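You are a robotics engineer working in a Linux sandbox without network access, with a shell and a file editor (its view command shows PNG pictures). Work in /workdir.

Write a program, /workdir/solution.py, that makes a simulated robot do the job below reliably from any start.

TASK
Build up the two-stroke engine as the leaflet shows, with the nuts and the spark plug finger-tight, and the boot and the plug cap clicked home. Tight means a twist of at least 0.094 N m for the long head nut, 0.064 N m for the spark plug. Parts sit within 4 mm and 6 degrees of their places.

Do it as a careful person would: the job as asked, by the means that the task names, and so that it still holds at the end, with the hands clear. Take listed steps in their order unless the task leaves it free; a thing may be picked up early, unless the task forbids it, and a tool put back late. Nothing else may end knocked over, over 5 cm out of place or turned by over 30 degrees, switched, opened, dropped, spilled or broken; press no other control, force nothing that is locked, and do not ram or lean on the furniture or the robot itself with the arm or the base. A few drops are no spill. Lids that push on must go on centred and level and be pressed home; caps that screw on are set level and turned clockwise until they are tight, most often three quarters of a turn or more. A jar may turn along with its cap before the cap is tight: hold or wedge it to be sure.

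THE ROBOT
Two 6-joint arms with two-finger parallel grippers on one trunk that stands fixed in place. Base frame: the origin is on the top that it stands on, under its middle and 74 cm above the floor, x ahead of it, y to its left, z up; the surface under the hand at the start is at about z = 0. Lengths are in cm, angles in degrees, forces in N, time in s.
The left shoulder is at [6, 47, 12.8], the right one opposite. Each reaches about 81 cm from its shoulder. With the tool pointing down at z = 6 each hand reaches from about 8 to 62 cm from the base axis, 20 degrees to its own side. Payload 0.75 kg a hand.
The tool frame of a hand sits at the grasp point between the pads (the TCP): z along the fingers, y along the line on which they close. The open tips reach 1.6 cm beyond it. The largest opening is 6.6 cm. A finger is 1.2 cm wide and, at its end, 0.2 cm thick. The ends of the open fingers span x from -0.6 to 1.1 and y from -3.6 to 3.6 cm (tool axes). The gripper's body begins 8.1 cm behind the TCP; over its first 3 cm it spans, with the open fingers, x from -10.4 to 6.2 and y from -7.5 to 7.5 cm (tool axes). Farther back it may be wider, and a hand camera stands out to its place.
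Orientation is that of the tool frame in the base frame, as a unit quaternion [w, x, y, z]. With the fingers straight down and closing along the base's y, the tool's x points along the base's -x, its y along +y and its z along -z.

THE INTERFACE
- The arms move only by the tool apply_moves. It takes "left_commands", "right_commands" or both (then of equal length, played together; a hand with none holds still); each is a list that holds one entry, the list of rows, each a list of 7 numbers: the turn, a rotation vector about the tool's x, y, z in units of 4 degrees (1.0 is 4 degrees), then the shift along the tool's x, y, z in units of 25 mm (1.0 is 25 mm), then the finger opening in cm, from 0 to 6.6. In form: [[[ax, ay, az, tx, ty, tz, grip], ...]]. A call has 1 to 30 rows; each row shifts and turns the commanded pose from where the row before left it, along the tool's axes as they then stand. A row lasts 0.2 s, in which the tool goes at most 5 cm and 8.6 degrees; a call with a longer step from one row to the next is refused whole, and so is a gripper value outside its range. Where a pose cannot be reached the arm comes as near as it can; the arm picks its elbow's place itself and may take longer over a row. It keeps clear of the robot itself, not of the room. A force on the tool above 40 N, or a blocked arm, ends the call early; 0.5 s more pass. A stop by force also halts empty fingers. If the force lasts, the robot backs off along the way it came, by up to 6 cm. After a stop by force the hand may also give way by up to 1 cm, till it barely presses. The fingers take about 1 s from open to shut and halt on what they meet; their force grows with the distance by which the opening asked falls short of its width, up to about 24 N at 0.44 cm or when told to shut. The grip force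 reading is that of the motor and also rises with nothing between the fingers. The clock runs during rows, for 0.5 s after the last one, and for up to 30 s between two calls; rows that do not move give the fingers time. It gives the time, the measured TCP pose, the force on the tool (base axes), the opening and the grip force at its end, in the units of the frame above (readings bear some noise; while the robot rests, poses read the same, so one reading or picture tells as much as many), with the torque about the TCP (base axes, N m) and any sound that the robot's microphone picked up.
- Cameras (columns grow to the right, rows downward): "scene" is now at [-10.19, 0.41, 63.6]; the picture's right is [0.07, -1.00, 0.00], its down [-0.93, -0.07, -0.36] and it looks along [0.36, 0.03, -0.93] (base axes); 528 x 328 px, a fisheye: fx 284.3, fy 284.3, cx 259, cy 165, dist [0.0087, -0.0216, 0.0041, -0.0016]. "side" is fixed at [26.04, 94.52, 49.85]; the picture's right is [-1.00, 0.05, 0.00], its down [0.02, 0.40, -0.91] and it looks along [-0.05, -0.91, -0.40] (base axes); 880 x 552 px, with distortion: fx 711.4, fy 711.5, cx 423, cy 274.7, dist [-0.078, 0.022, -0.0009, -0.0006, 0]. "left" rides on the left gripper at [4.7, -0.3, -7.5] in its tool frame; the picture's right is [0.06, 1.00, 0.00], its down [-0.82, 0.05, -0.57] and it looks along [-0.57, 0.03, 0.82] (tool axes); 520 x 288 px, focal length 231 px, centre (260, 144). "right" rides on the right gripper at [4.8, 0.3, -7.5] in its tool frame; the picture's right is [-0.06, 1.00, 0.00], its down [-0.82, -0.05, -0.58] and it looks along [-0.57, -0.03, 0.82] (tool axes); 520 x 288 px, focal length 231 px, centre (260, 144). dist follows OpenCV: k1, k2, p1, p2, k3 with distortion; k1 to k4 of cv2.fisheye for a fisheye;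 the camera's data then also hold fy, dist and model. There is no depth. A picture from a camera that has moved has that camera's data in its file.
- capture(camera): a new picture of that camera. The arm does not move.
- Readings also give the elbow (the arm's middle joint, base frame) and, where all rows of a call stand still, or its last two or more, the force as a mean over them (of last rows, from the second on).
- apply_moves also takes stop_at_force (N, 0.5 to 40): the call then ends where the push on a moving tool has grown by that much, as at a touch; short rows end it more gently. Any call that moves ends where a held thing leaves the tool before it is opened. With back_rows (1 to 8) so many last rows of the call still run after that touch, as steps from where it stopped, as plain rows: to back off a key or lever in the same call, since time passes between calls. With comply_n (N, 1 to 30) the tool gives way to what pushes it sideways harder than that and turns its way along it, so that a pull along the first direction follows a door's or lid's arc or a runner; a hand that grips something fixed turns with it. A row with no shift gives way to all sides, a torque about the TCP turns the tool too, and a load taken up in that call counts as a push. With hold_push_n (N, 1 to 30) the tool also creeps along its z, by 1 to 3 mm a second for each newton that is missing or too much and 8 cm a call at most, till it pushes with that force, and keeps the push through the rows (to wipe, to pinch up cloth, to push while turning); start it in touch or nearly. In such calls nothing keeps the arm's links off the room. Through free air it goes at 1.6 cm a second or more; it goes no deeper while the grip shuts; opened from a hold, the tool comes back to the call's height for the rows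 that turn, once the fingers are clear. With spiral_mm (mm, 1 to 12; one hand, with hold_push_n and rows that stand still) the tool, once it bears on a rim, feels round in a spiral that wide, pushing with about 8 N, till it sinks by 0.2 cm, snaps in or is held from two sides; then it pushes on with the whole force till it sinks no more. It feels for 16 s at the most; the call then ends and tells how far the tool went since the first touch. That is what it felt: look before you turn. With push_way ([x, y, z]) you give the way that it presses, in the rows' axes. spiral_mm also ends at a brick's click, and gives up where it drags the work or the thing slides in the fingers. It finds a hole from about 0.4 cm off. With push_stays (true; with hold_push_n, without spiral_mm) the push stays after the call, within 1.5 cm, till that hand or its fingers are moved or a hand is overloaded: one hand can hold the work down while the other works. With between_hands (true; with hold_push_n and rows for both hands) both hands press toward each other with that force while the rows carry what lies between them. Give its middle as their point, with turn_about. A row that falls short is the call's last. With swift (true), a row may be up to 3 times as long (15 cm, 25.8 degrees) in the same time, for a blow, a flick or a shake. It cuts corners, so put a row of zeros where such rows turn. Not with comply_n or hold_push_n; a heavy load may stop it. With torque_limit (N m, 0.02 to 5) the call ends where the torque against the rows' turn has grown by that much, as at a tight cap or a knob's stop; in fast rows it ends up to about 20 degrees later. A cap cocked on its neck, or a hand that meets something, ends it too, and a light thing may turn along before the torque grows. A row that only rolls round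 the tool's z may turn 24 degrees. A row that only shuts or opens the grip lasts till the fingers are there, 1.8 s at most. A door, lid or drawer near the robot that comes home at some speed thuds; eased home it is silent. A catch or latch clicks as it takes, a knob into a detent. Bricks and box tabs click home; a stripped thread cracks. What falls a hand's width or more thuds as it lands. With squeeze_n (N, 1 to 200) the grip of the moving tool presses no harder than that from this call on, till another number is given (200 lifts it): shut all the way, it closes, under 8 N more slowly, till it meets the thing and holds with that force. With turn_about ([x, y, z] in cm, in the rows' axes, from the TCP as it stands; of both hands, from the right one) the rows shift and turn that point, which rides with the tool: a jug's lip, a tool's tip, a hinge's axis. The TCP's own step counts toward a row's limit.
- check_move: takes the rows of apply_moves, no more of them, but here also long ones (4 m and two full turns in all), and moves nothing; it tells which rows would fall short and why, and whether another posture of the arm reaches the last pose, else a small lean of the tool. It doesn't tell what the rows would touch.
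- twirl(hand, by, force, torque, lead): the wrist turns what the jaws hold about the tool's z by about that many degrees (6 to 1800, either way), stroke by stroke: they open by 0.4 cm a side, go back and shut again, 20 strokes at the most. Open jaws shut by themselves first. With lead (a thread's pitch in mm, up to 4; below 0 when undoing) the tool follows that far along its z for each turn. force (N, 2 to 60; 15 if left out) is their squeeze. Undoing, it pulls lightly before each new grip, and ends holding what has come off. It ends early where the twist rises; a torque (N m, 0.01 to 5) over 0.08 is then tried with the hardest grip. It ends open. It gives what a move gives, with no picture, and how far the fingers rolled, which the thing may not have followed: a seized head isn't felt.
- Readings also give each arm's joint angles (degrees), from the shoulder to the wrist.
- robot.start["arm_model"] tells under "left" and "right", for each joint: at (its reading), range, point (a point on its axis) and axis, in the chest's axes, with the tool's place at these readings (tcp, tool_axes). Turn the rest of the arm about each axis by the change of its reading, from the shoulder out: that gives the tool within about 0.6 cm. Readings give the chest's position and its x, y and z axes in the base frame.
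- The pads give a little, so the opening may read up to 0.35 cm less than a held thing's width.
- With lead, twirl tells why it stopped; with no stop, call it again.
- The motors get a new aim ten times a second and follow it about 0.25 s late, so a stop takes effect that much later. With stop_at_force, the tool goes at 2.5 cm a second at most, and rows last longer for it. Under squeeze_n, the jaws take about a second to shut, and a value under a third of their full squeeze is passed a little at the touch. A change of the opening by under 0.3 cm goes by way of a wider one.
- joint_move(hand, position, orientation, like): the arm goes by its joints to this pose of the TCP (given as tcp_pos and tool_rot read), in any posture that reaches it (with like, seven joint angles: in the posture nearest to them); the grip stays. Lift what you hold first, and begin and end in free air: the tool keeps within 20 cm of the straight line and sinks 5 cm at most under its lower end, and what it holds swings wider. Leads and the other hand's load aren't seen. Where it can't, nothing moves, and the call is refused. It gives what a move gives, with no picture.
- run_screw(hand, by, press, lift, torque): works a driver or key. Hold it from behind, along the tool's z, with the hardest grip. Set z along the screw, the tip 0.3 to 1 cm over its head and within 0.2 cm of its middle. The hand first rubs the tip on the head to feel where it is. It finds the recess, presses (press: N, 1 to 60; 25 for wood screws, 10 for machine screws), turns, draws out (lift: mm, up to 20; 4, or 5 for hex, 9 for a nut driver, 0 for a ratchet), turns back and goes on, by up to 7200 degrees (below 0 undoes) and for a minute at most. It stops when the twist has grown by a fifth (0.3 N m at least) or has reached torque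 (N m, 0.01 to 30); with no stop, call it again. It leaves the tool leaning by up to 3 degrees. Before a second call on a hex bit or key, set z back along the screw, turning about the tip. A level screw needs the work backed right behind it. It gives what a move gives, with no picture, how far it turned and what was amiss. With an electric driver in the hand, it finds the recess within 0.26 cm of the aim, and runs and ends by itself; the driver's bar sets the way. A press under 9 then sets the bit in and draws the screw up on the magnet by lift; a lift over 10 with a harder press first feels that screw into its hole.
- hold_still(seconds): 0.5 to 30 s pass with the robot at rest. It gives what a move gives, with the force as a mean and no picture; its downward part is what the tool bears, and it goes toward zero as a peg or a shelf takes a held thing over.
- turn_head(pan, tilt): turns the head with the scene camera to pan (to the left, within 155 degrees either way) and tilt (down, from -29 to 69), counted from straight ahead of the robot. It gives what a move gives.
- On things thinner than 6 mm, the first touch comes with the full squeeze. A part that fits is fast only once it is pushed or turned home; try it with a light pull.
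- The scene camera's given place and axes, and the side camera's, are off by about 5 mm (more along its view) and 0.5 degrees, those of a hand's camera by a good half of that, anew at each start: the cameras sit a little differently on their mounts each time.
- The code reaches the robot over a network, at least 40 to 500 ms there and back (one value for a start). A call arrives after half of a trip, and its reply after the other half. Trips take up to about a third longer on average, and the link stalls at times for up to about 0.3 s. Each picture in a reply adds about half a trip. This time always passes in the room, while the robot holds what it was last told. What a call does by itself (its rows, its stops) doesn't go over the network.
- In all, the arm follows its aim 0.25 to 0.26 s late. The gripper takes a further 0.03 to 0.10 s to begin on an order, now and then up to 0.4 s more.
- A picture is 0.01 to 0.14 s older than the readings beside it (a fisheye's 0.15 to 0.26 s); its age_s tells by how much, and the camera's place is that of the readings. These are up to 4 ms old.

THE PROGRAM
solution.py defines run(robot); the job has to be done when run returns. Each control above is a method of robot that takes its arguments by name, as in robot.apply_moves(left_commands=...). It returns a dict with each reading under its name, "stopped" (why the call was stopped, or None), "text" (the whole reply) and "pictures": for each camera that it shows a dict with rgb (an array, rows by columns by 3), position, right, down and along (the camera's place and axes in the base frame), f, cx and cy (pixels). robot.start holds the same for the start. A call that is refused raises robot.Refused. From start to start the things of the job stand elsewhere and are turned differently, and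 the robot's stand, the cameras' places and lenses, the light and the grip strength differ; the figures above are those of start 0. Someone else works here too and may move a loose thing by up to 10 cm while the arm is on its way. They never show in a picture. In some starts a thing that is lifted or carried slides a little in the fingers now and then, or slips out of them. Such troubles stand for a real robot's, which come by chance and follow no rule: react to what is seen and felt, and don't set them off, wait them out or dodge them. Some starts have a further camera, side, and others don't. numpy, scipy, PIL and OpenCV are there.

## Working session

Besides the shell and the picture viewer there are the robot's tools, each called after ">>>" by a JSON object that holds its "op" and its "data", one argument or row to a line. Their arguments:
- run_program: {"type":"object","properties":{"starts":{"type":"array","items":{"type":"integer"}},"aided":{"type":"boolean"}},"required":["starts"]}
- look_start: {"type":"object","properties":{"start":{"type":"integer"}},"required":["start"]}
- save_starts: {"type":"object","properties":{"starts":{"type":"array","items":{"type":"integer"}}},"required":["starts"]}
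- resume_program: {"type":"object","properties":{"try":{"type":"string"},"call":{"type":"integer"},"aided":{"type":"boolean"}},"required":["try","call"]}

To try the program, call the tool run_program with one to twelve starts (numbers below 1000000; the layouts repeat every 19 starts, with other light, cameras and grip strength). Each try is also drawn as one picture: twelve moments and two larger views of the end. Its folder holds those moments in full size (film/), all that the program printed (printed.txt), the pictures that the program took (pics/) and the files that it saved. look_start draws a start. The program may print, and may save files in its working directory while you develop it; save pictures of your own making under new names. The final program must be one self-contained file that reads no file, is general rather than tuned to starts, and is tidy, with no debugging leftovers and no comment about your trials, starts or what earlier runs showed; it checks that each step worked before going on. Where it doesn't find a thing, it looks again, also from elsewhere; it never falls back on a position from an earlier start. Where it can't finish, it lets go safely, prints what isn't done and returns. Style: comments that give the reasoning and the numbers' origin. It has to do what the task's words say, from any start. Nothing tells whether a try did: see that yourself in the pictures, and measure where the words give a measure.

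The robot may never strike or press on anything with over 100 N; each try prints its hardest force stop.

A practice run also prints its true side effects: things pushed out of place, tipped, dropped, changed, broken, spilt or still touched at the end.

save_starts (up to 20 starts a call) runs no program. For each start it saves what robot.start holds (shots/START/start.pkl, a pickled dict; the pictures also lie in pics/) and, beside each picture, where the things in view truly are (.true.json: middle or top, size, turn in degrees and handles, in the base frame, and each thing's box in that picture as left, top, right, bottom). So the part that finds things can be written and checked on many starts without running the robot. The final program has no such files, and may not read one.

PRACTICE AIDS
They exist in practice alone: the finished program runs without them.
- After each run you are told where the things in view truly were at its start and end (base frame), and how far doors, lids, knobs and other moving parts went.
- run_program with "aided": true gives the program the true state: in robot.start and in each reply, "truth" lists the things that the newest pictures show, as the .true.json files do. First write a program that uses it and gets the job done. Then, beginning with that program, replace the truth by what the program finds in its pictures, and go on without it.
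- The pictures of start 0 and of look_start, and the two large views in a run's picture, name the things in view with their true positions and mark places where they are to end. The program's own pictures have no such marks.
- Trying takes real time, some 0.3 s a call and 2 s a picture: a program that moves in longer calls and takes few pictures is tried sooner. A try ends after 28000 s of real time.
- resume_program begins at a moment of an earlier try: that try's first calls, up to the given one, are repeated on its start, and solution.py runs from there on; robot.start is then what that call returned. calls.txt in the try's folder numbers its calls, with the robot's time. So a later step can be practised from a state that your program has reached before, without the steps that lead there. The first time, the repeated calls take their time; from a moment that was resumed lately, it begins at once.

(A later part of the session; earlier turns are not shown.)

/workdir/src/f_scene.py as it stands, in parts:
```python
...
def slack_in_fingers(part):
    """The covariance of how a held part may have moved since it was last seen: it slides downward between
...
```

>>> {"op": "run_program", "data": {
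  "starts": [95,98,99,100,102,103,106,107,109,111,112,113],
  "aided": true
}}

```text
start 95: the program ran to its end; ended at 1868 s after 731 calls; force stops 0; side effects: none; picture: runs/018_start95/film.png
truly, at the start (base frame, cm): green base gasket middle [13.5, 31.5, 2.0], turned -90.0 degrees; finned cylinder barrel middle [26.0, 19.7, 4.2], turned -90.0 degrees; copper head gasket middle [25.0, 31.5, 2.0], turned -90.0 degrees; cylinder head middle [33.9, -17.1, 2.2], turned 92.0 degrees; thick head washer middle [12.0, -16.0, 2.0], turned -90.0 degrees; thick head washer middle [12.0, -21.0, 2.0], turned -90.0 degrees; thick head washer middle [12.0, -26.0, 2.0], turned -90.0 degrees; reed valve block middle [4.4, 19.1, 2.4], turned -33.0 degrees; long head nut middle [29.7, -5.3, 2.1], turned -34.0 degrees; long head nut middle [32.3, -33.6, 2.1], turned -28.0 degrees; long head nut middle [32.3, 1.4, 2.1], turned 21.0 degrees; long head nut middle [29.8, -45.0, 1.2], turned -26.0 degrees; spark plug middle [27.5, -22.0, 4.3], turned -5.0 degrees; red plug cap middle [24.9, -40.3, 2.7], turned -144.0 degrees; rubber inlet boot middle [36.4, 16.2, 1.6], turned 97.0 degrees; engine leaflet middle [48.9, -2.0, 13.3], turned -89.0 degrees
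truly, at the end (base frame, cm): green base gasket middle [19.4, 1.4, 11.4], turned 90.0 degrees; finned cylinder barrel middle [19.5, 0.7, 14.7], turned -90.0 degrees; copper head gasket middle [19.4, 1.5, 18.1], turned -90.0 degrees; cylinder head middle [19.3, 1.5, 19.6], turned -91.0 degrees; thick head washer middle [21.5, 4.0, 21.1], turned -14.0 degrees; thick head washer middle [17.3, -1.0, 21.1], turned 0.0 degrees; thick head washer middle [21.5, -1.1, 21.1], turned 72.0 degrees; thick head washer middle [17.3, 3.9, 21.1], turned -24.0 degrees; reed valve block middle [19.5, 9.8, 8.7], turned -90.0 degrees; long head nut middle [17.3, 4.0, 22.4], turned -131.0 degrees; long head nut middle [21.5, -1.0, 22.4], turned 63.0 degrees; long head nut middle [21.5, 4.0, 22.4], turned 30.0 degrees; long head nut middle [17.3, -1.0, 22.4], turned -171.0 degrees; spark plug middle [19.3, 1.5, 23.1], turned -88.0 degrees; red plug cap middle [19.3, 1.5, 25.3], turned 157.0 degrees; rubber inlet boot middle [19.5, 9.8, 11.5], turned -89.0 degrees
truly, parts that move: door lever turns from 0 (shut) to 40 (open) degrees: -0 at the start, -0 to -0 on the way, -0 at the end; oil drum pump crank turns from 0 (shut) to 340 (open) degrees: 0 at the start, 0 to 0 on the way, 0 at the end
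The engine is built up.
calls 731 clock 1868.3 real 3838 cpu 222 MB 264

start 98: the program ran to its end; ended at 1897 s after 762 calls; force stops 0; side effects: none; picture: runs/018_start98/film.png
truly, at the start (base frame, cm): green base gasket middle [28.5, 26.5, 2.0], turned -90.0 degrees; finned cylinder barrel middle [46.9, 7.7, 4.2], turned -108.0 degrees; copper head gasket middle [40.0, 26.5, 2.0], turned -90.0 degrees; cylinder head middle [45.8, -44.6, 2.0], turned -137.0 degrees; thick head washer middle [27.0, -21.0, 2.0], turned -90.0 degrees; thick head washer middle [27.0, -26.0, 2.0], turned -90.0 degrees; thick head washer middle [27.0, -31.0, 2.0], turned -90.0 degrees; thick head washer middle [27.0, -36.0, 2.0], turned -90.0 degrees; reed valve block middle [20.6, 17.6, 2.4], turned 160.0 degrees; long head nut middle [31.0, -34.3, 2.1], turned 75.0 degrees; long head nut middle [16.9, -32.6, 1.2], turned -120.0 degrees; long head nut middle [50.3, -16.7, 0.7], turned 89.0 degrees; long head nut middle [6.5, -29.1, 1.2], turned -124.0 degrees; spark plug middle [29.8, -46.2, 3.4], turned -162.0 degrees; red plug cap middle [49.7, -23.0, 2.7], turned 30.0 degrees; rubber inlet boot middle [36.7, 36.1, 2.0], turned 140.0 degrees
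truly, at the end (base frame, cm): green base gasket middle [34.3, -3.7, 11.4], turned -90.0 degrees; finned cylinder barrel middle [34.4, -4.5, 14.7], turned -90.0 degrees; copper head gasket middle [34.3, -3.7, 18.1], turned -91.0 degrees; cylinder head middle [34.4, -3.7, 19.6], turned -91.0 degrees; thick head washer middle [36.4, -1.2, 21.1], turned 31.0 degrees; thick head washer middle [32.2, -6.1, 21.1], turned -166.0 degrees; thick head washer middle [36.4, -6.2, 21.1], turned -172.0 degrees; thick head washer middle [32.2, -1.2, 21.1], turned 172.0 degrees; reed valve block middle [34.5, 4.8, 8.7], turned 91.0 degrees; long head nut middle [32.3, -1.2, 22.4], turned 142.0 degrees; long head nut middle [32.3, -6.2, 22.4], turned 74.0 degrees; long head nut middle [36.5, -6.2, 22.4], turned 141.0 degrees; long head nut middle [36.5, -1.2, 22.4], turned -29.0 degrees; spark plug middle [34.4, -3.7, 23.1], turned 28.0 degrees; red plug cap middle [34.4, -3.7, 25.3], turned 153.0 degrees; rubber inlet boot middle [34.5, 4.8, 11.5], turned -102.0 degrees
The engine is built up.
calls 762 clock 1896.6 real 4193 cpu 221 MB 244

start 99: the program ran to its end; ended at 1748 s after 683 calls; force stops 1, the hardest at 53 N; side effects: none; picture: runs/018_start99/film.png
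truly, at the start (base frame, cm): green base gasket middle [23.5, 36.5, 2.0], turned -90.0 degrees; finned cylinder barrel middle [36.0, 24.7, 4.2], turned -90.0 degrees; copper head gasket middle [35.0, 36.5, 2.0], turned -90.0 degrees; cylinder head middle [43.9, -11.0, 2.3], turned 82.0 degrees; thick head washer middle [22.0, -11.0, 2.0], turned -90.0 degrees; thick head washer middle [22.0, -16.0, 2.0], turned -90.0 degrees; thick head washer middle [22.0, -21.0, 2.0], turned -90.0 degrees; thick head washer middle [22.0, -26.0, 2.0], turned -90.0 degrees; reed valve block middle [15.1, 21.5, 2.4], turned -13.0 degrees; long head nut middle [26.4, -29.5, 2.1], turned -45.0 degrees; long head nut middle [14.4, -22.8, 1.2], turned -99.0 degrees; long head nut middle [47.2, -20.4, 1.2], turned 122.0 degrees; long head nut middle [14.3, -17.2, 1.2], turned -15.0 degrees; spark plug middle [20.4, -0.3, 4.3], turned 49.0 degrees; red plug cap middle [25.5, -24.1, 3.6], turned 76.0 degrees; rubber inlet boot middle [17.7, -7.8, 2.5], turned 96.0 degrees
truly, at the end (base frame, cm): green base gasket middle [29.5, 6.6, 11.4], turned 90.0 degrees; finned cylinder barrel middle [29.5, 5.6, 14.7], turned -91.0 degrees; copper head gasket middle [29.6, 6.6, 18.1], turned -91.0 degrees; cylinder head middle [29.5, 6.5, 19.6], turned 89.0 degrees; thick head washer middle [31.7, 9.0, 21.1], turned -134.0 degrees; thick head washer middle [27.4, 4.0, 21.1], turned 3.0 degrees; thick head washer middle [31.7, 4.0, 21.1], turned 156.0 degrees; thick head washer middle [27.5, 9.0, 21.1], turned 52.0 degrees; reed valve block middle [29.7, 15.0, 8.7], turned -90.0 degrees; long head nut middle [27.5, 9.0, 22.4], turned -121.0 degrees; long head nut middle [27.4, 4.0, 22.4],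 turned -77.0 degrees; long head nut middle [31.6, 4.0, 22.4], turned 100.0 degrees; long head nut middle [31.7, 9.0, 22.4], turned -30.0 degrees; spark plug middle [29.5, 6.5, 23.1], turned -12.0 degrees; red plug cap middle [29.5, 6.5, 25.3], turned -155.0 degrees; rubber inlet boot middle [29.7, 15.0, 11.5], turned 130.0 degrees
green gasket: the left arm stopped: stopped in row 6 (left hand): the force on the tool passed its limit at 53 N (the readings are from after the stop); the commanded pose is now the measured one
The engine is built up.
calls 683 clock 1748.3 real 3970 cpu 191 MB 228

start 100: the program ran to its end; ended at 1710 s after 692 calls; force stops 0; side effects: none; picture: runs/018_start100/film.png
truly, at the start (base frame, cm): green base gasket middle [23.5, 36.5, 2.0], turned -90.0 degrees; finned cylinder barrel middle [36.0, 24.7, 4.2], turned -90.0 degrees; copper head gasket middle [35.0, 36.5, 2.0], turned -90.0 degrees; cylinder head middle [46.6, -32.7, 1.4], turned 87.0 degrees; thick head washer middle [22.0, -11.0, 2.0], turned -90.0 degrees; thick head washer middle [22.0, -16.0, 2.0], turned -90.0 degrees; thick head washer middle [22.0, -21.0, 2.0], turned -90.0 degrees; thick head washer middle [22.0, -26.0, 2.0], turned -90.0 degrees; reed valve block middle [14.2, 20.0, 2.4], turned 128.0 degrees; long head nut middle [14.2, -21.5, 1.2], turned -141.0 degrees; long head nut middle [45.1, -19.6, 1.2], turned 102.0 degrees; long head nut middle [38.4, -0.1, 2.1], turned -134.0 degrees; long head nut middle [30.8, -33.5, 1.2], turned 84.0 degrees; spark plug middle [39.0, -24.4, 4.3], turned -152.0 degrees; red plug cap middle [31.7, -20.3, 3.6], turned -112.0 degrees; rubber inlet boot middle [10.8, -13.6, 1.6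], turned 140.0 degrees
truly, at the end (base frame, cm): green base gasket middle [29.5, 6.5, 11.4], turned -90.0 degrees; finned cylinder barrel middle [29.6, 5.7, 14.7], turned -91.0 degrees; copper head gasket middle [29.5, 6.5, 18.1], turned -90.0 degrees; cylinder head middle [29.6, 6.4, 19.6], turned 89.0 degrees; thick head washer middle [31.7, 8.9, 21.1], turned -177.0 degrees; thick head washer middle [27.4, 3.9, 21.1], turned 2.0 degrees; thick head washer middle [31.6, 4.0, 21.1], turned 58.0 degrees; thick head washer middle [27.5, 9.0, 21.1], turned 0.0 degrees; reed valve block middle [29.6, 14.7, 8.7], turned 91.0 degrees; long head nut middle [31.7, 8.9, 22.4], turned -32.0 degrees; long head nut middle [31.7, 3.9, 22.4], turned 68.0 degrees; long head nut middle [27.5, 8.9, 22.4], turned -130.0 degrees; long head nut middle [27.5, 3.9, 22.4], turned -38.0 degrees; spark plug middle [29.6, 6.4, 23.1], turned -106.0 degrees; red plug cap middle [29.6, 6.4, 25.3], turned 37.0 degrees; rubber inlet boot middle [29.6, 14.7, 11.5], turned -68.0 degrees
boot: it is not where it was
The engine is built up.
calls 692 clock 1710.1 real 3555 cpu 211 MB 234

start 102: the program ran to its end; ended at 1988 s after 786 calls; force stops 0; side effects: none; picture: runs/018_start102/film.png
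truly, at the start (base frame, cm): green base gasket middle [23.5, 31.5, 2.0], turned -90.0 degrees; finned cylinder barrel middle [43.0, 22.7, 4.2], turned 97.0 degrees; copper head gasket middle [35.0, 31.5, 2.0], turned -90.0 degrees; cylinder head middle [24.0, -44.6, 1.4], turned -160.0 degrees; thick head washer middle [22.0, -16.0, 2.0], turned -90.0 degrees; thick head washer middle [22.0, -21.0, 2.0], turned -90.0 degrees; thick head washer middle [22.0, -26.0, 2.0], turned -90.0 degrees; thick head washer middle [22.0, -31.0, 2.0], turned -90.0 degrees; reed valve block middle [15.9, 27.2, 2.4], turned -28.0 degrees; long head nut middle [39.4, -20.3, 2.1], turned -103.0 degrees; long head nut middle [31.5, -13.6, 2.1], turned -13.0 degrees; long head nut middle [38.9, 4.1, 2.1], turned 100.0 degrees; long head nut middle [36.7, -12.1, 2.1], turned -126.0 degrees; spark plug middle [46.9, -10.4, 1.6], turned 108.0 degrees; red plug cap middle [48.5, -27.9, 2.7], turned 10.0 degrees; rubber inlet boot middle [42.9, -6.2, 2.5], turned 4.0 degrees
truly, at the end (base frame, cm): green base gasket middle [29.4, 1.2, 11.4], turned 91.0 degrees; finned cylinder barrel middle [29.4, 0.5, 14.7], turned -90.0 degrees; copper head gasket middle [29.3, 1.4, 18.1], turned -91.0 degrees; cylinder head middle [29.4, 1.3, 19.6], turned 89.0 degrees; thick head washer middle [31.5, 3.9, 21.1], turned 29.0 degrees; thick head washer middle [27.3, -1.2, 21.1], turned 163.0 degrees; thick head washer middle [31.5, -1.2, 21.1], turned 106.0 degrees; thick head washer middle [27.3, 3.9, 21.1], turned 94.0 degrees; reed valve block middle [29.6, 9.6, 8.7], turned 90.0 degrees; long head nut middle [27.3, 3.8, 22.4], turned -85.0 degrees; long head nut middle [31.5, -1.2, 22.4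], turned -36.0 degrees; long head nut middle [31.5, 3.8, 22.4], turned 145.0 degrees; long head nut middle [27.3, -1.2, 22.4], turned 118.0 degrees; spark plug middle [29.4, 1.3, 23.1], turned -86.0 degrees; red plug cap middle [29.4, 1.3, 25.3], turned 54.0 degrees; rubber inlet boot middle [29.6, 9.6, 11.5], turned -25.0 degrees
nut: it is not where it was
spark plug: no grip can be found
spark plug: no grip can be found
The engine is built up.
calls 786 clock 1987.6 real 4390 cpu 277 MB 268

start 103: the program ran to its end; ended at 2271 s after 813 calls; force stops 0; side effects: none; picture: runs/018_start103/film.png
truly, at the start (base frame, cm): green base gasket middle [28.5, 36.5, 2.0], turned -90.0 degrees; finned cylinder barrel middle [42.6, 27.9, 4.2], turned -3.0 degrees; copper head gasket middle [40.0, 36.5, 2.0], turned -90.0 degrees; cylinder head middle [45.7, -38.7, 1.4], turned 105.0 degrees; thick head washer middle [27.0, -11.0, 2.0], turned -90.0 degrees; thick head washer middle [27.0, -16.0, 2.0], turned -90.0 degrees; thick head washer middle [27.0, -21.0, 2.0], turned -90.0 degrees; thick head washer middle [27.0, -26.0, 2.0], turned -90.0 degrees; reed valve block middle [18.3, 30.3, 2.4], turned 101.0 degrees; long head nut middle [43.1, -28.5, 2.1], turned -57.0 degrees; long head nut middle [43.6, -8.2, 2.1], turned -88.0 degrees; long head nut middle [35.5, -11.3, 2.1], turned -23.0 degrees; long head nut middle [14.6, -7.8, 1.2], turned 17.0 degrees; spark plug middle [22.9, -10.6, 4.3], turned 147.0 degrees; red plug cap middle [6.8, -19.3, 2.7], turned -174.0 degrees; rubber inlet boot middle [44.8, 6.1, 2.5], turned 154.0 degrees
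truly, at the end (base frame, cm): green base gasket middle [34.6, 6.5, 11.4], turned -90.0 degrees; finned cylinder barrel middle [34.6, 5.7, 14.7], turned -90.0 degrees; cylinder head middle [34.8, 6.5, 19.6], turned 90.0 degrees; thick head washer middle [36.8, 9.0, 21.1], turned 165.0 degrees; thick head washer middle [32.5, 3.9, 21.1], turned 145.0 degrees; thick head washer middle [36.8, 3.8, 21.1], turned -156.0 degrees; thick head washer middle [32.7, 8.9, 21.1], turned 0.0 degrees; reed valve block middle [34.8, 14.8, 8.7], turned -90.0 degrees; long head nut middle [32.6, 8.9, 22.4], turned -169.0 degrees; long head nut middle [32.6, 3.9, 22.4], turned 166.0 degrees; long head nut middle [36.8, 3.9, 22.4], turned -105.0 degrees; long head nut middle [36.8, 8.9, 22.4], turned -92.0 degrees; spark plug middle [34.8, 6.5, 23.1], turned 103.0 degrees; red plug cap middle [34.8, 6.5, 25.3], turned -173.0 degrees; rubber inlet boot middle [34.8, 14.8, 11.5], turned 107.0 degrees; oil drum pump crank middle [23.0, -70.3, -3.0], turned to 0.0 degrees (shut 0.0, open 340.0)
truly, parts that move: oil drum pump crank turns from 0 (shut) to 340 (open) degrees: 0 at the start, 0 to 0 on the way, 0 at the end
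nut: no grip can be found
nut: no grip can be found
The engine is built up.
calls 813 clock 2270.6 real 4731 cpu 229 MB 244

start 106: the program ran to its end; ended at 1862 s after 743 calls; force stops 0; side effects: none; picture: runs/018_start106/film.png
truly, at the start (base frame, cm): green base gasket middle [28.5, 36.5, 2.0], turned -90.0 degrees; finned cylinder barrel middle [18.2, 31.0, 3.7], turned 109.0 degrees; copper head gasket middle [40.0, 36.5, 2.0], turned -90.0 degrees; cylinder head middle [15.7, -4.3, 1.4], turned 21.0 degrees; thick head washer middle [27.0, -11.0, 2.0], turned -90.0 degrees; thick head washer middle [27.0, -16.0, 2.0], turned -90.0 degrees; thick head washer middle [27.0, -21.0, 2.0], turned -90.0 degrees; thick head washer middle [27.0, -26.0, 2.0], turned -90.0 degrees; reed valve block middle [31.2, 46.2, 2.4], turned 59.0 degrees; long head nut middle [50.4, -14.1, 1.2], turned 72.0 degrees; long head nut middle [45.3, -19.9, 2.1], turned -88.0 degrees; long head nut middle [8.2, -18.6, 1.2], turned 146.0 degrees; long head nut middle [44.0, -35.3, 1.2], turned 25.0 degrees; spark plug middle [44.5, -23.0, 4.3], turned -105.0 degrees; red plug cap middle [52.5, -26.2, 2.7], turned -8.0 degrees; rubber inlet boot middle [51.3, 21.8, 1.6], turned 83.0 degrees
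truly, at the end (base frame, cm): green base gasket middle [34.3, 6.6, 11.4], turned -90.0 degrees; finned cylinder barrel middle [34.2, 5.9, 14.7], turned -90.0 degrees; copper head gasket middle [34.2, 6.8, 18.1], turned -90.0 degrees; cylinder head middle [34.3, 6.6, 19.6], turned -90.0 degrees; thick head washer middle [36.4, 9.1, 21.1], turned -174.0 degrees; thick head washer middle [32.2, 4.2, 21.1], turned -146.0 degrees; thick head washer middle [36.4, 4.2, 21.1], turned -142.0 degrees; thick head washer middle [32.2, 9.2, 21.1], turned 59.0 degrees; reed valve block middle [34.3, 14.9, 8.7], turned 90.0 degrees; long head nut middle [32.2, 4.1, 22.4], turned 113.0 degrees; long head nut middle [36.4, 4.1, 22.4], turned -39.0 degrees; long head nut middle [36.4, 9.1, 22.4], turned -98.0 degrees; long head nut middle [32.2, 9.1, 22.4], turned 95.0 degrees; spark plug middle [34.3, 6.6, 23.1], turned -60.0 degrees; red plug cap middle [34.3, 6.6, 25.3], turned 113.0 degrees; rubber inlet boot middle [34.3, 14.9, 11.5], turned 15.0 degrees
truly, parts that move: oil drum pump crank turns from 0 (shut) to 340 (open) degrees: 0 at the start, 0 to 0 on the way, 0 at the end
nut: it is not where it was
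spark plug: the jaws find nothing to turn
The engine is built up.
calls 743 clock 1861.8 real 4027 cpu 203 MB 237

start 107: the program ran to its end; ended at 1864 s after 738 calls; force stops 1, the hardest at 40 N; side effects: none; picture: runs/018_start107/film.png
truly, at the start (base frame, cm): green base gasket middle [23.5, 31.5, 2.0], turned -90.0 degrees; finned cylinder barrel middle [42.2, 18.6, 4.2], turned -96.0 degrees; copper head gasket middle [35.0, 31.5, 2.0], turned -90.0 degrees; cylinder head middle [10.3, -18.4, 1.4], turned 104.0 degrees; thick head washer middle [22.0, -16.0, 2.0], turned -90.0 degrees; thick head washer middle [22.0, -21.0, 2.0], turned -90.0 degrees; thick head washer middle [22.0, -26.0, 2.0], turned -90.0 degrees; thick head washer middle [22.0, -31.0, 2.0], turned -90.0 degrees; reed valve block middle [12.7, 17.8, 2.4], turned 156.0 degrees; long head nut middle [20.0, -34.4, 2.1], turned -31.0 degrees; long head nut middle [47.9, -19.7, 1.2], turned -149.0 degrees; long head nut middle [18.0, -14.6, 2.1], turned 65.0 degrees; long head nut middle [36.1, -17.4, 2.1], turned -85.0 degrees; spark plug middle [42.2, 6.7, 4.3], turned 146.0 degrees; red plug cap middle [36.8, -40.0, 2.7], turned -28.0 degrees; rubber inlet boot middle [26.8, 39.0, 2.5], turned 167.0 degrees
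truly, at the end (base frame, cm): green base gasket middle [29.2, 1.8, 11.4], turned 90.0 degrees; finned cylinder barrel middle [29.2, 1.0, 14.7], turned -90.0 degrees; copper head gasket middle [29.4, 1.6, 18.1], turned -90.0 degrees; cylinder head middle [29.2, 1.7, 19.6], turned 90.0 degrees; thick head washer middle [31.3, 4.2, 21.1], turned 38.0 degrees; thick head washer middle [27.1, -0.8, 21.1], turned 70.0 degrees; thick head washer middle [31.4, -0.7, 21.1], turned 131.0 degrees; thick head washer middle [27.2, 4.3, 21.1], turned 71.0 degrees; reed valve block middle [29.4, 10.0, 8.7], turned 90.0 degrees; long head nut middle [27.2, -0.8, 22.4], turned 54.0 degrees; long head nut middle [31.4, 4.2, 22.4], turned -138.0 degrees; long head nut middle [31.4, -0.8, 22.4], turned 99.0 degrees; long head nut middle [27.2, 4.2, 22.4], turned 125.0 degrees; spark plug middle [29.2, 1.7, 23.1], turned 168.0 degrees; red plug cap middle [29.2, 1.7, 25.3], turned 76.0 degrees; rubber inlet boot middle [29.4, 10.0, 11.5], turned -178.0 degrees
reed block: it is not where it was
nut: the right arm stopped: stopped in row 5 (right hand): the force on the tool passed its limit at 40 N (the readings are from after the stop); the commanded pose is now the measured one
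The engine is built up.
calls 738 clock 1863.9 real 4146 cpu 205 MB 244

start 109: the program ran to its end; ended at 1877 s after 718 calls; force stops 0; side effects: none; picture: runs/018_start109/film.png
truly, at the start (base frame, cm): green base gasket middle [28.5, 36.5, 2.0], turned -90.0 degrees; finned cylinder barrel middle [41.0, 24.7, 4.2], turned -90.0 degrees; copper head gasket middle [40.0, 36.5, 2.0], turned -90.0 degrees; cylinder head middle [46.1, -23.3, 2.3], turned -133.0 degrees; thick head washer middle [27.0, -11.0, 2.0], turned -90.0 degrees; thick head washer middle [27.0, -16.0, 2.0], turned -90.0 degrees; thick head washer middle [27.0, -21.0, 2.0], turned -90.0 degrees; thick head washer middle [27.0, -26.0, 2.0], turned -90.0 degrees; reed valve block middle [20.9, 26.3, 2.4], turned 162.0 degrees; long head nut middle [27.8, -30.0, 2.1], turned 149.0 degrees; long head nut middle [24.8, 7.3, 2.1], turned -38.0 degrees; long head nut middle [44.9, -1.2, 2.1], turned -49.0 degrees; long head nut middle [12.6, -3.6, 1.2], turned -176.0 degrees; spark plug middle [31.6, -36.6, 3.4], turned 8.0 degrees; red plug cap middle [23.1, -37.6, 2.7], turned -70.0 degrees; rubber inlet boot middle [51.7, 29.6, 1.6], turned -1.0 degrees
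truly, at the end (base frame, cm): green base gasket middle [34.3, 6.7, 11.4], turned -91.0 degrees; finned cylinder barrel middle [34.3, 5.9, 14.7], turned -90.0 degrees; copper head gasket middle [34.3, 6.7, 18.1], turned -90.0 degrees; cylinder head middle [34.4, 6.7, 19.6], turned -90.0 degrees; thick head washer middle [36.6, 9.1, 21.1], turned 167.0 degrees; thick head washer middle [36.5, 4.0, 21.1], turned 27.0 degrees; thick head washer middle [32.3, 9.1, 21.1], turned 24.0 degrees; reed valve block middle [34.4, 14.9, 8.7], turned -91.0 degrees; long head nut middle [32.3, 9.1, 22.4], turned -110.0 degrees; long head nut middle [32.3, 4.1, 22.4], turned -172.0 degrees; long head nut middle [36.5, 4.1, 22.4], turned -140.0 degrees; long head nut middle [36.5, 9.1, 22.4], turned 177.0 degrees; spark plug middle [34.4, 6.7, 23.1], turned 133.0 degrees; red plug cap middle [34.4, 6.7, 25.3], turned 148.0 degrees; rubber inlet boot middle [34.4, 14.9, 11.5], turned 95.0 degrees; oil drum pump crank middle [23.0, -70.3, -3.0], turned to 0.0 degrees (shut 0.0, open 340.0)
truly, parts that move: oil drum pump crank turns from 0 (shut) to 340 (open) degrees: 0 at the start, 0 to 0 on the way, 0 at the end
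The engine is built up.
calls 718 clock 1876.5 real 4252 cpu 196 MB 227

start 111: the program ran to its end; ended at 1747 s after 699 calls; force stops 0; side effects: none; picture: runs/018_start111/film.png
truly, at the start (base frame, cm): green base gasket middle [18.5, 31.5, 2.0], turned -90.0 degrees; finned cylinder barrel middle [31.0, 19.7, 4.2], turned -90.0 degrees; copper head gasket middle [30.0, 31.5, 2.0], turned -90.0 degrees; cylinder head middle [4.5, -15.5, 1.4], turned -9.0 degrees; thick head washer middle [17.0, -16.0, 2.0], turned -90.0 degrees; thick head washer middle [17.0, -21.0, 2.0], turned -90.0 degrees; thick head washer middle [17.0, -26.0, 2.0], turned -90.0 degrees; thick head washer middle [17.0, -31.0, 2.0], turned -90.0 degrees; reed valve block middle [42.4, 3.8, 2.1], turned 90.0 degrees; long head nut middle [34.2, -26.0, 2.1], turned 41.0 degrees; long head nut middle [27.2, -28.6, 2.1], turned -70.0 degrees; long head nut middle [18.6, -44.7, 1.2], turned -22.0 degrees; spark plug middle [33.4, -40.5, 3.4], turned -163.0 degrees; red plug cap middle [13.0, -31.7, 3.6], turned -1.0 degrees; rubber inlet boot middle [41.4, 26.9, 1.6], turned 84.0 degrees; crankcase middle [24.5, 1.5, 11.5], turned -90.0 degrees
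truly, at the end (base frame, cm): green base gasket middle [24.6, 1.6, 11.4], turned 90.0 degrees; finned cylinder barrel middle [24.6, 0.7, 14.7], turned -90.0 degrees; copper head gasket middle [24.5, 1.6, 18.1], turned -91.0 degrees; cylinder head middle [24.6, 1.6, 19.6], turned -91.0 degrees; thick head washer middle [26.7, 4.0, 21.1], turned 50.0 degrees; thick head washer middle [22.4, -1.1, 21.1], turned -85.0 degrees; thick head washer middle [26.7, -1.1, 21.1], turned 62.0 degrees; thick head washer middle [22.5, 4.0, 21.1], turned -170.0 degrees; reed valve block middle [24.7, 9.8, 8.7], turned 90.0 degrees; long head nut middle [22.5, 4.0, 22.4], turned -79.0 degrees; long head nut middle [26.7, 4.0, 22.4], turned 8.0 degrees; long head nut middle [26.7, -1.0, 22.4], turned -88.0 degrees; long head nut middle [22.5, -1.0, 22.4], turned 162.0 degrees; spark plug middle [24.6, 1.6, 23.1], turned -1.0 degrees; red plug cap middle [24.6, 1.6, 25.3], turned -83.0 degrees; rubber inlet boot middle [24.7, 9.8, 11.5], turned 125.0 degrees
truly, parts that move: oil drum pump crank turns from 0 (shut) to 340 (open) degrees: 0 at the start, 0 to 0 on the way, 0 at the end; door lever turns from 0 (shut) to 40 (open) degrees: -0 at the start, -0 to -0 on the way, -0 at the end
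The engine is built up.
calls 699 clock 1747.2 real 3962 cpu 210 MB 256

start 112: the program ran to its end; ended at 1856 s after 822 calls; force stops 0; side effects: none; picture: runs/018_start112/film.png
truly, at the start (base frame, cm): green base gasket middle [28.5, 26.5, 2.0], turned -90.0 degrees; finned cylinder barrel middle [51.1, 26.5, 3.8], turned -50.0 degrees; copper head gasket middle [40.0, 26.5, 2.0], turned -90.0 degrees; cylinder head middle [36.2, -43.5, 2.0], turned 174.0 degrees; thick head washer middle [27.0, -21.0, 2.0], turned -90.0 degrees; thick head washer middle [27.0, -26.0, 2.0], turned -90.0 degrees; thick head washer middle [27.0, -31.0, 2.0], turned -90.0 degrees; thick head washer middle [27.0, -36.0, 2.0], turned -90.0 degrees; reed valve block middle [51.4, 9.0, 2.1], turned -92.0 degrees; long head nut middle [52.1, -33.6, 1.2], turned -4.0 degrees; long head nut middle [46.9, -12.9, 2.1], turned -117.0 degrees; long head nut middle [23.1, -2.6, 2.1], turned -102.0 degrees; long head nut middle [48.2, -6.0, 2.1], turned 133.0 degrees; spark plug middle [21.0, -43.7, 3.4], turned 118.0 degrees; red plug cap middle [29.7, -17.3, 3.6], turned 165.0 degrees; rubber inlet boot middle [21.1, -17.8, 2.1], turned 37.0 degrees
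truly, at the end (base frame, cm): green base gasket middle [34.5, -3.6, 11.4], turned -90.0 degrees; finned cylinder barrel middle [34.4, -4.3, 14.7], turned -90.0 degrees; copper head gasket middle [34.4, -3.6, 18.1], turned -91.0 degrees; cylinder head middle [34.4, -3.6, 19.6], turned 89.0 degrees; thick head washer middle [36.5, -1.1, 21.1], turned 41.0 degrees; thick head washer middle [32.2, -6.1, 21.1], turned 69.0 degrees; thick head washer middle [36.5, -6.1, 21.1], turned 77.0 degrees; thick head washer middle [32.3, -1.1, 21.1], turned 87.0 degrees; reed valve block middle [34.4, 4.8, 8.7], turned -89.0 degrees; long head nut middle [36.4, -1.1, 22.4], turned 43.0 degrees; long head nut middle [36.5, -6.1, 22.4], turned 144.0 degrees; long head nut middle [32.3, -6.1, 22.4], turned -119.0 degrees; long head nut middle [32.2, -1.1, 22.4], turned 136.0 degrees; spark plug middle [34.4, -3.6, 23.1], turned 20.0 degrees; red plug cap middle [34.4, -3.6, 25.3], turned 151.0 degrees; rubber inlet boot middle [34.4, 4.8, 11.5], turned -151.0 degrees
spark plug: its thread does not catch
The engine is built up.
calls 822 clock 1856.1 real 4239 cpu 219 MB 251

start 113: the program ran to its end; ended at 1773 s after 717 calls; force stops 0; side effects: none; picture: runs/018_start113/film.png
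truly, at the start (base frame, cm): green base gasket middle [23.5, 31.5, 2.0], turned -90.0 degrees; finned cylinder barrel middle [8.6, 21.6, 3.3], turned 77.0 degrees; copper head gasket middle [35.0, 31.5, 2.0], turned -90.0 degrees; cylinder head middle [5.5, -30.0, 1.4], turned -28.0 degrees; thick head washer middle [22.0, -16.0, 2.0], turned -90.0 degrees; thick head washer middle [22.0, -21.0, 2.0], turned -90.0 degrees; thick head washer middle [22.0, -26.0, 2.0], turned -90.0 degrees; thick head washer middle [22.0, -31.0, 2.0], turned -90.0 degrees; reed valve block middle [40.7, 1.4, 3.3], turned 172.0 degrees; long head nut middle [36.2, -35.6, 2.1], turned -97.0 degrees; long head nut middle [18.6, -18.4, 2.1], turned 158.0 degrees; long head nut middle [22.4, -12.0, 2.1], turned 55.0 degrees; long head nut middle [20.7, -43.2, 1.2], turned -62.0 degrees; spark plug middle [28.3, -23.2, 4.3], turned 51.0 degrees; red plug cap middle [45.8, -16.1, 2.7], turned -139.0 degrees; rubber inlet boot middle [32.4, 40.8, 2.1], turned -106.0 degrees
truly, at the end (base frame, cm): green base gasket middle [29.6, 1.4, 11.4], turned 90.0 degrees; finned cylinder barrel middle [29.4, 0.7, 14.7], turned -90.0 degrees; copper head gasket middle [29.4, 1.5, 18.1], turned -90.0 degrees; cylinder head middle [29.5, 1.5, 19.6], turned 89.0 degrees; thick head washer middle [31.6, 3.8, 21.1], turned -161.0 degrees; thick head washer middle [27.3, -1.1, 21.1], turned 25.0 degrees; thick head washer middle [31.5, -1.1, 21.1], turned -135.0 degrees; thick head washer middle [27.4, 4.0, 21.1], turned 23.0 degrees; reed valve block middle [29.4, 9.8, 8.7], turned -90.0 degrees; long head nut middle [31.6, -1.1, 22.4], turned -57.0 degrees; long head nut middle [27.4, -1.1, 22.4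], turned -63.0 degrees; long head nut middle [27.4, 3.9, 22.4], turned -40.0 degrees; long head nut middle [31.6, 3.9, 22.4], turned 132.0 degrees; spark plug middle [29.5, 1.5, 23.1], turned 0.0 degrees; red plug cap middle [29.5, 1.5, 25.3], turned -24.0 degrees; rubber inlet boot middle [29.4, 9.8, 11.5], turned -121.0 degrees
The engine is built up.
calls 717 clock 1773.0 real 3815 cpu 202 MB 248
```

```bash
cd /workdir
cat > dev/turns.sh <<'EOF'
for r in "$@"; do echo "== $r $(grep -m1 'width' $r/log.txt | awk '{print $5}')"; grep -h "screw \|turn False\|turn True False\| hold \| tight " $r/log.txt | awk '/screw/{n=$4 $(NF-3); next} / hold /{h=$4; f=1; next} / tight /{printf "\n"; next} {if(f){printf "  %s h%s:",n,h; f=0}; printf " %s%s/%s/w%s", ($5=="True"?"":"S"),$6,$7,$9}' | cut -c1-260; done
EOF
bash dev/turns.sh runs/018_start*
```

```text
== runs/018_start100 21.8
  nut0 h1.26: 20/2139/w1.26 20/2158/w1.26 19/2178/w1.26 19/2197/w1.41
  nut0 h1.24: 20/2139/w1.24 20/2159/w1.24 20/2178/w1.24 19/2198/w1.35 20/2217/w1.44
  nut0 h1.25: 20/2140/w1.25 20/2160/w1.25 19/2179/w1.25 19/2199/w1.39
  nut0 h1.26: 20/2139/w1.26 20/2159/w1.26 19/2178/w1.26 20/2198/w1.37
  spark0 h1.49: 20/1399/w1.49 20/1419/w1.49 19/1438/w1.5 20/1458/w1.67
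== runs/018_start102 32.8
  nut0 h1.19: 20/2136/w1.19 20/2155/w1.19 20/2175/w1.19 19/2195/w1.19 20/2214/w1.35 20/2234/w1.36
  nut0 h1.22: 20/2139/w1.22 19/2159/w1.22 19/2178/w1.22 19/2198/w1.27 20/2217/w1.39
  nut-22 h1.26: 20/2134/w1.26 20/2153/w1.26 20/2173/w1.26 20/2193/w1.26 19/2211/w1.27 18/2229/w1.37
  nut0 h1.25: 20/2140/w1.25 20/2160/w1.25 20/2180/w1.25 20/2200/w1.26 20/2220/w1.3 20/2240/w1.41
  spark0 h1.46: 20/1420/w1.46 S19/1439/w1.46 S1/1440/w1.47
== runs/018_start103 27.3
  nut0 h1.24: 20/2139/w1.24 20/2159/w1.24 20/2179/w1.24 19/2198/w1.34 20/2218/w1.39
  nut0 h1.19: 20/2140/w1.19 20/2160/w1.19 20/2180/w1.19 20/2200/w1.33 20/2220/w1.4
  nut-30 h1.26: 20/2141/w1.26 20/2161/w1.26 20/2182/w1.26 20/2202/w1.26 21/2223/w1.26 21/2244/w1.26 13/2257/w1.28  nut-30 h1.36: 20/2277/w1.36 20/2297/w1.35 20/2317/w1.35 21/2338/w1.37 21/2358/w1.34 18/2376/w1.25  nut-30 h1.23: 20/2396/w1.23 20/2416/w1.23 20/2
  nut0 h1.25: 20/2140/w1.25 20/2160/w1.25 20/2180/w1.25 20/2199/w1.28 20/2219/w1.4
  spark0 h1.6: 20/1397/w1.6 20/1417/w1.48 20/1437/w1.48 S7/1444/w1.52 S0/1445/w1.52
== runs/018_start106 23.2
  nut0 h1.26: 20/2139/w1.26 20/2159/w1.26 19/2179/w1.26 20/2198/w1.35 19/2218/w1.46
  nut0 h1.26: 20/2140/w1.26 20/2159/w1.26 19/2179/w1.26 20/2198/w1.39
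  nut-30 h1.25: 20/2109/w1.25 20/2130/w1.25 20/2150/w1.25 20/2170/w1.25 20/2190/w1.25 20/2210/w1.25 15/2225/w1.41
  nut0 h1.25: 20/2140/w1.25 20/2159/w1.25 20/2179/w1.25 19/2198/w1.25 19/2217/w1.21 20/2237/w1.39
  spark0 h1.26: 20/1419/w1.29 20/1439/w1.29 20/1459/w1.29 20/1478/w1.29 20/1498/w0.94 20/1518/w0.93 20/1537/w0.94 19/1557/w0.95 20/1576/w0.95 20/1596/w0.96 20/1616/w0.95 20/1636/w0.99 20/1656/w0.99 20/1676/w0.93 14/1690/w0.9  spark0 h1.6: S1/1691/w1.6 S1/1692/
== runs/018_start107 32.6
  nut0 h1.25: 20/2140/w1.25 20/2160/w1.25 19/2179/w1.26 19/2198/w1.27 20/2218/w1.39
  nut0 h1.22: 20/2140/w1.22 20/2160/w1.22 20/2180/w1.23 20/2199/w1.26 20/2219/w1.37
  nut-8 h1.2: 20/2140/w1.2 20/2160/w1.2 20/2180/w1.2 20/2200/w1.21 19/2219/w1.3 15/2234/w1.42
  nut0 h1.21: 20/2140/w1.21 20/2159/w1.21 20/2179/w1.21 19/2198/w1.21 19/2217/w1.37
  spark0 h1.48: 19/1418/w1.47 19/1437/w1.48 19/1457/w1.48 19/1476/w1.48 19/1495/w1.47 S19/1514/w1.5 S0/1514/w1.49
== runs/018_start109 32.7
  nut0 h1.24: 20/2139/w1.24 19/2159/w1.24 19/2178/w1.24 19/2197/w1.25 19/2216/w1.38
  nut0 h1.23: 20/2139/w1.23 20/2159/w1.23 19/2178/w1.23 S17/2195/w1.23 S2/2197/w1.23
  nut-8 h1.24: 20/2115/w1.24 20/2135/w1.24 20/2155/w1.24 20/2175/w1.24 19/2194/w1.25 19/2213/w1.37
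  nut0 h1.21: 20/2130/w1.21 20/2150/w1.21 20/2170/w1.21 20/2189/w1.21 19/2209/w1.22 19/2228/w1.37
  spark0 h1.49: 20/1420/w1.49 20/1440/w1.49 S7/1446/w1.54 S1/1447/w1.54
== runs/018_start111 29.3
  nut0 h1.25: 20/2135/w1.25 20/2155/w1.25 19/2175/w1.25 19/2194/w1.25 19/2214/w1.26 19/2233/w1.38
  nut0 h1.24: 20/2136/w1.24 20/2156/w1.24 20/2175/w1.24 19/2195/w1.31 20/2214/w1.39
  nut0 h1.22: 20/2139/w1.22 20/2159/w1.22 20/2179/w1.22 20/2198/w1.23 20/2218/w1.37
  nut0 h1.24: 20/2139/w1.24 19/2158/w1.24 19/2178/w1.24 19/2196/w1.26 19/2216/w1.38
  spark0 h1.5: 20/1419/w1.5 19/1439/w1.5 19/1458/w1.65
== runs/018_start112 25.4
  nut-22 h1.25: 20/2107/w1.25 20/2127/w1.26 20/2147/w1.25 20/2167/w1.25 20/2186/w1.26 15/2201/w1.38
  nut0 h1.24: 20/2139/w1.24 20/2159/w1.24 20/2178/w1.25 20/2198/w1.36
  nut0 h1.24: 20/2140/w1.25 20/2160/w1.25 20/2180/w1.25 20/2199/w1.29 20/2219/w1.41
  nut-8 h1.22: 20/2140/w1.22 20/2160/w1.22 19/2179/w1.23 7/2186/w1.28  nut-8 h1.26: S3/2189/w1.26 19/2208/w1.29 19/2227/w1.43
  spark-8 h1.46: 20/1406/w1.46 20/1425/w1.46 20/1445/w1.46 20/1465/w1.46 19/1483/w1.51 17/1500/w1.67
== runs/018_start113 32.9
  nut0 h1.23: 19/2138/w1.23 20/2158/w1.23 19/2177/w1.23 19/2196/w1.27 19/2216/w1.4
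  nut0 h1.22: 20/2140/w1.22 20/2160/w1.22 20/2180/w1.22 20/2200/w1.23 20/2220/w1.32 20/2240/w1.4
  nut-15 h1.21: S4/2124/w1.21 19/2144/w1.22 20/2163/w1.21 19/2183/w1.21 19/2202/w1.22 19/2221/w1.37
  nut0 h1.27: 20/2139/w1.27 20/2159/w1.27 20/2178/w1.27 19/2197/w1.28 19/2217/w1.35 20/2236/w1.39
  spark0 h1.69: 20/1419/w1.69 19/1438/w1.48 S7/1445/w1.56 S0/1445/w1.56
== runs/018_start95 32.6
  nut0 h1.21: 20/2139/w1.21 20/2159/w1.21 20/2179/w1.21 19/2198/w1.22 19/2217/w1.35 20/2237/w1.39
  nut0 h1.22: 20/2132/w1.22 19/2151/w1.22 19/2170/w1.22 19/2190/w1.23 19/2209/w1.34 20/2229/w1.39
  nut0 h1.24: 20/2140/w1.24 20/2160/w1.24 20/2180/w1.24 20/2199/w1.24 20/2219/w1.3 20/2239/w1.42
  nut0 h1.2: 20/2140/w1.2 20/2160/w1.2 20/2180/w1.2 19/2199/w1.21 20/2219/w1.36
  spark0 h1.48: 20/1419/w1.48 S19/1439/w1.48 S1/1439/w1.49
== runs/018_start98 32.9
  nut-15 h1.24: 20/2139/w1.24 20/2159/w1.24 19/2178/w1.25 18/2196/w1.32  nut-15 h1.24: S9/2205/w1.31 S2/2207/w1.32
  nut0 h1.24: 20/2140/w1.24 20/2160/w1.24 20/2179/w1.24 20/2199/w1.29 20/2219/w1.37
  nut0 h1.18: 20/2140/w1.18 20/2159/w1.18 20/2179/w1.18 19/2198/w1.2 20/2218/w1.3 20/2238/w1.31 20/2258/w1.19 20/2278/w1.32 20/2298/w1.32 20/2318/w1.17 20/2338/w1.31 20/2358/w1.36
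  nut-8 h1.23: 20/2140/w1.23 20/2160/w1.23 20/2180/w1.23 20/2199/w1.27 20/2219/w1.39
  spark0 h1.64: 20/1396/w1.65 20/1416/w1.65 20/1436/w1.65 20/1456/w1.64 20/1475/w1.67 20/1495/w1.55 S9/1504/w1.46 S1/1506/w1.47
== runs/018_start99 27.7
  nut0 h1.22: 20/2133/w1.22 20/2153/w1.22 20/2173/w1.22 19/2192/w1.28 19/2211/w1.38
  nut0 h1.24: 20/2140/w1.24 20/2159/w1.24 19/2179/w1.24 19/2198/w1.27 19/2218/w1.37
  nut0 h1.36: 20/2140/w1.36 20/2159/w1.36 19/2178/w1.37 19/2198/w1.37 20/2217/w1.45 19/2237/w1.32 19/2256/w1.44
  nut0 h1.2: 20/2140/w1.2 20/2159/w1.2 20/2179/w1.2 19/2198/w1.3 19/2218/w1.37
  spark0 h1.6: 20/1420/w1.6 20/1440/w1.62 20/1460/w1.62 19/1479/w1.66 20/1499/w1.66 20/1519/w1.52 20/1539/w1.64
```

```bash
cd /workdir; grep -B14 -A8 "MISHAP" runs/018_start99/log.txt | cut -c1-230; echo; grep -B14 -A10 "MISHAP.*force" runs/018_start107/log.txt | cut -c1-230
```

```text
[87 217s] in hand 0.78 [29.26 15.17 13.95] 0.2 [([29.5, 15.0, 13.6], 130.0, 1)] w 3.04
[89 220s] in hand 0.8 [29.28 14.92 13.13] 0.2 [([29.5, 14.7, 12.8], 130.0, 1)] w 3.04
[91 223s] aim 0 [ 0.05 -0. 0.04 -0.02 0.09 -0.2 ]
[92 225s] lower 0.45 0 [0.03 0.03 0.51 0.23 0.78 1.64]
[93 226s] lower 0.2 0 [ 0.05 -0.08 0.32 0.02 -0.29 -0.08]
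[94 228s]  heard: snap
[94 228s] press 4 [ 0.07 -0.02 0.19 -0.33 -0.08 0.09] True
[98 233s] make_out boot 0.84 [29.16 15.08 11.63] [([29.4, 14.9, 11.5], 130.0, 0)]
[98 233s] seated [0. 0.01 0.03] 0.2 0.0 [([29.4, 14.9, 11.5], 130.0, 0)]
[98 233s] ok True
[98 233s] checkpoint 1
[98 233s] ===== green gasket (0, 0) real 415 ('MB', 219, 228)
[98 233s] plan green gasket left [2.56] lean 35 final True [6.6 6.6] 
[99 236s]  stopped in row 6 (left hand): the force on the tool passed its limit at 53 N (the readings are from after the stop); the commanded pose is now the measured one
[99 236s] MISHAP Trouble('the left arm stopped: stopped in row 6 (left hand): the force on the tool passed its limit at 53 N (the readings are from after the stop); the commanded pose is now the measured one') ['build_in', 'fetch'
[102 241s] plan green gasket left [2.1] lean 35 final True [6.6 6.6] 
[105 244s] make_out green gasket 0.91 [23.3 36.73 2.05] [([23.5, 36.5, 2.0], -90.0, 0)]
[107 247s] make_out green gasket 0.92 [23.31 36.74 2.08] [([23.5, 36.5, 2.0], -90.0, 0)]
[110 253s] width 5.69 28.3 of 5.8 [-0.02 -0.03 0.03 0.11 -0.2 0.11]
[112 256s] in hand 0.81 [23.35 36.71 7.09] 0.4 [([23.6, 36.5, 7.1], -90.0, 0)] w 5.69
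[112 256s] plan green gasket left [1.45] lean 35 final True [0. 6.6] 
[115 267s] in hand 0.8 [29.3 6.86 23.6 ] 0.7 [([29.6, 6.7, 23.6], 90.0, 1)] w 5.69
[117 269s] in hand 0.79 [29.36 6.66 22.91] 0.2 [([29.7, 6.5, 22.9], 90.0, 0)] w 5.69

[555 1379s] screw nut right -8 -130 -285 -169.83749824051154
[561 1390s] hold 1.2 [ 0.07 -0.07 0.55 -0.3 0.05 0.25]
[562 1394s] turn False True 20 2140 w 1.2 T [0.09 0.19 0.15] [([31.5, -1.0, 22.4], 170.0, 0)]
[563 1396s] turn False True 20 2160 w 1.2 T [0.03 0.13 0.13] [([31.5, -1.0, 22.4], 150.0, 0)]
[564 1398s] turn False True 20 2180 w 1.2 T [-0.02 -0.08 0.15] [([31.5, -1.0, 22.4], 130.0, 0)]
[565 1401s] turn False True 20 2200 w 1.21 T [-0.07 0.11 0.29] [([31.5, -1.0, 22.4], 112.0, 0)]
[566 1404s] turn False True 19 2219 w 1.3 T [-0.14 -0.16 0.29] [([31.5, -1.0, 22.4], 100.0, 0)]
[567 1407s] turn False True 15 2234 w 1.42 T [-0.04 -0.04 0.32] [([31.5, -1.0, 22.4], 99.0, 0)]
[571 1412s] make_out nut 0.44 [31.36 -0.49 22.5 ] [([31.5, -1.0, 22.4], 99.0, 0)]
[571 1412s] tight 2234 [-0.1 0.03 -0.06] [([31.5, -1.0, 22.4], 99.0, 0)]
[571 1412s] checkpoint 12
[571 1412s] ===== nut (-2.1, 2.5) real 3141 ('MB', 212, 244)
[571 1412s] plan nut right [2.65] lean 45 final True [2.19 2.29] 
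[572 1417s]  stopped in row 5 (right hand): the force on the tool passed its limit at 40 N (the readings are from after the stop); the commanded pose is now the measured one
[572 1417s] MISHAP Trouble('the right arm stopped: stopped in row 5 (right hand): the force on the tool passed its limit at 40 N (the readings are from after the stop); the commanded pose is now the measured one') ['build_in', 'fe
[575 1422s] plan nut right [3.14] lean 45 final True [3.89 2.29] 
[578 1430s]  jumped nut 0.44 0.49 0 [-0.08 -0.11 -0.26 0.59 0.24 3.61]
[578 1430s] make_out nut 0.49 [ 35.83 -16.92 2.08] [([36.1, -17.4, 2.1], -85.0, 0)]
[580 1434s] make_out nut 0.51 [ 35.83 -16.91 2.09] [([36.1, -17.4, 2.1], -85.0, 0)]
[580 1434s] nut end 0.94 221.8125 112.9834
[584 1442s] width 1.41 32.5 of 1.49 [ 0.01 0.04 -0.09 0.02 -0. 0.01]
[586 1445s] in hand 0.57 [ 35.89 -16.98 6.87] 1.4 [([36.1, -17.4, 6.8], -86.0, 0)] w 1.41
[586 1445s] plan nut right [1.46] lean 45 final True [0. 2.71] 
[589 1458s]  jumped nut 0.42 0.48 0 [-0.01 -0. 0.05 0.41 -0.46 -2.08]
[589 1458s] in hand 0.48 [27.07 4.62 24.76] 0.7 [([27.1, 4.1, 24.8], 165.0, 2)] w 1.41
```

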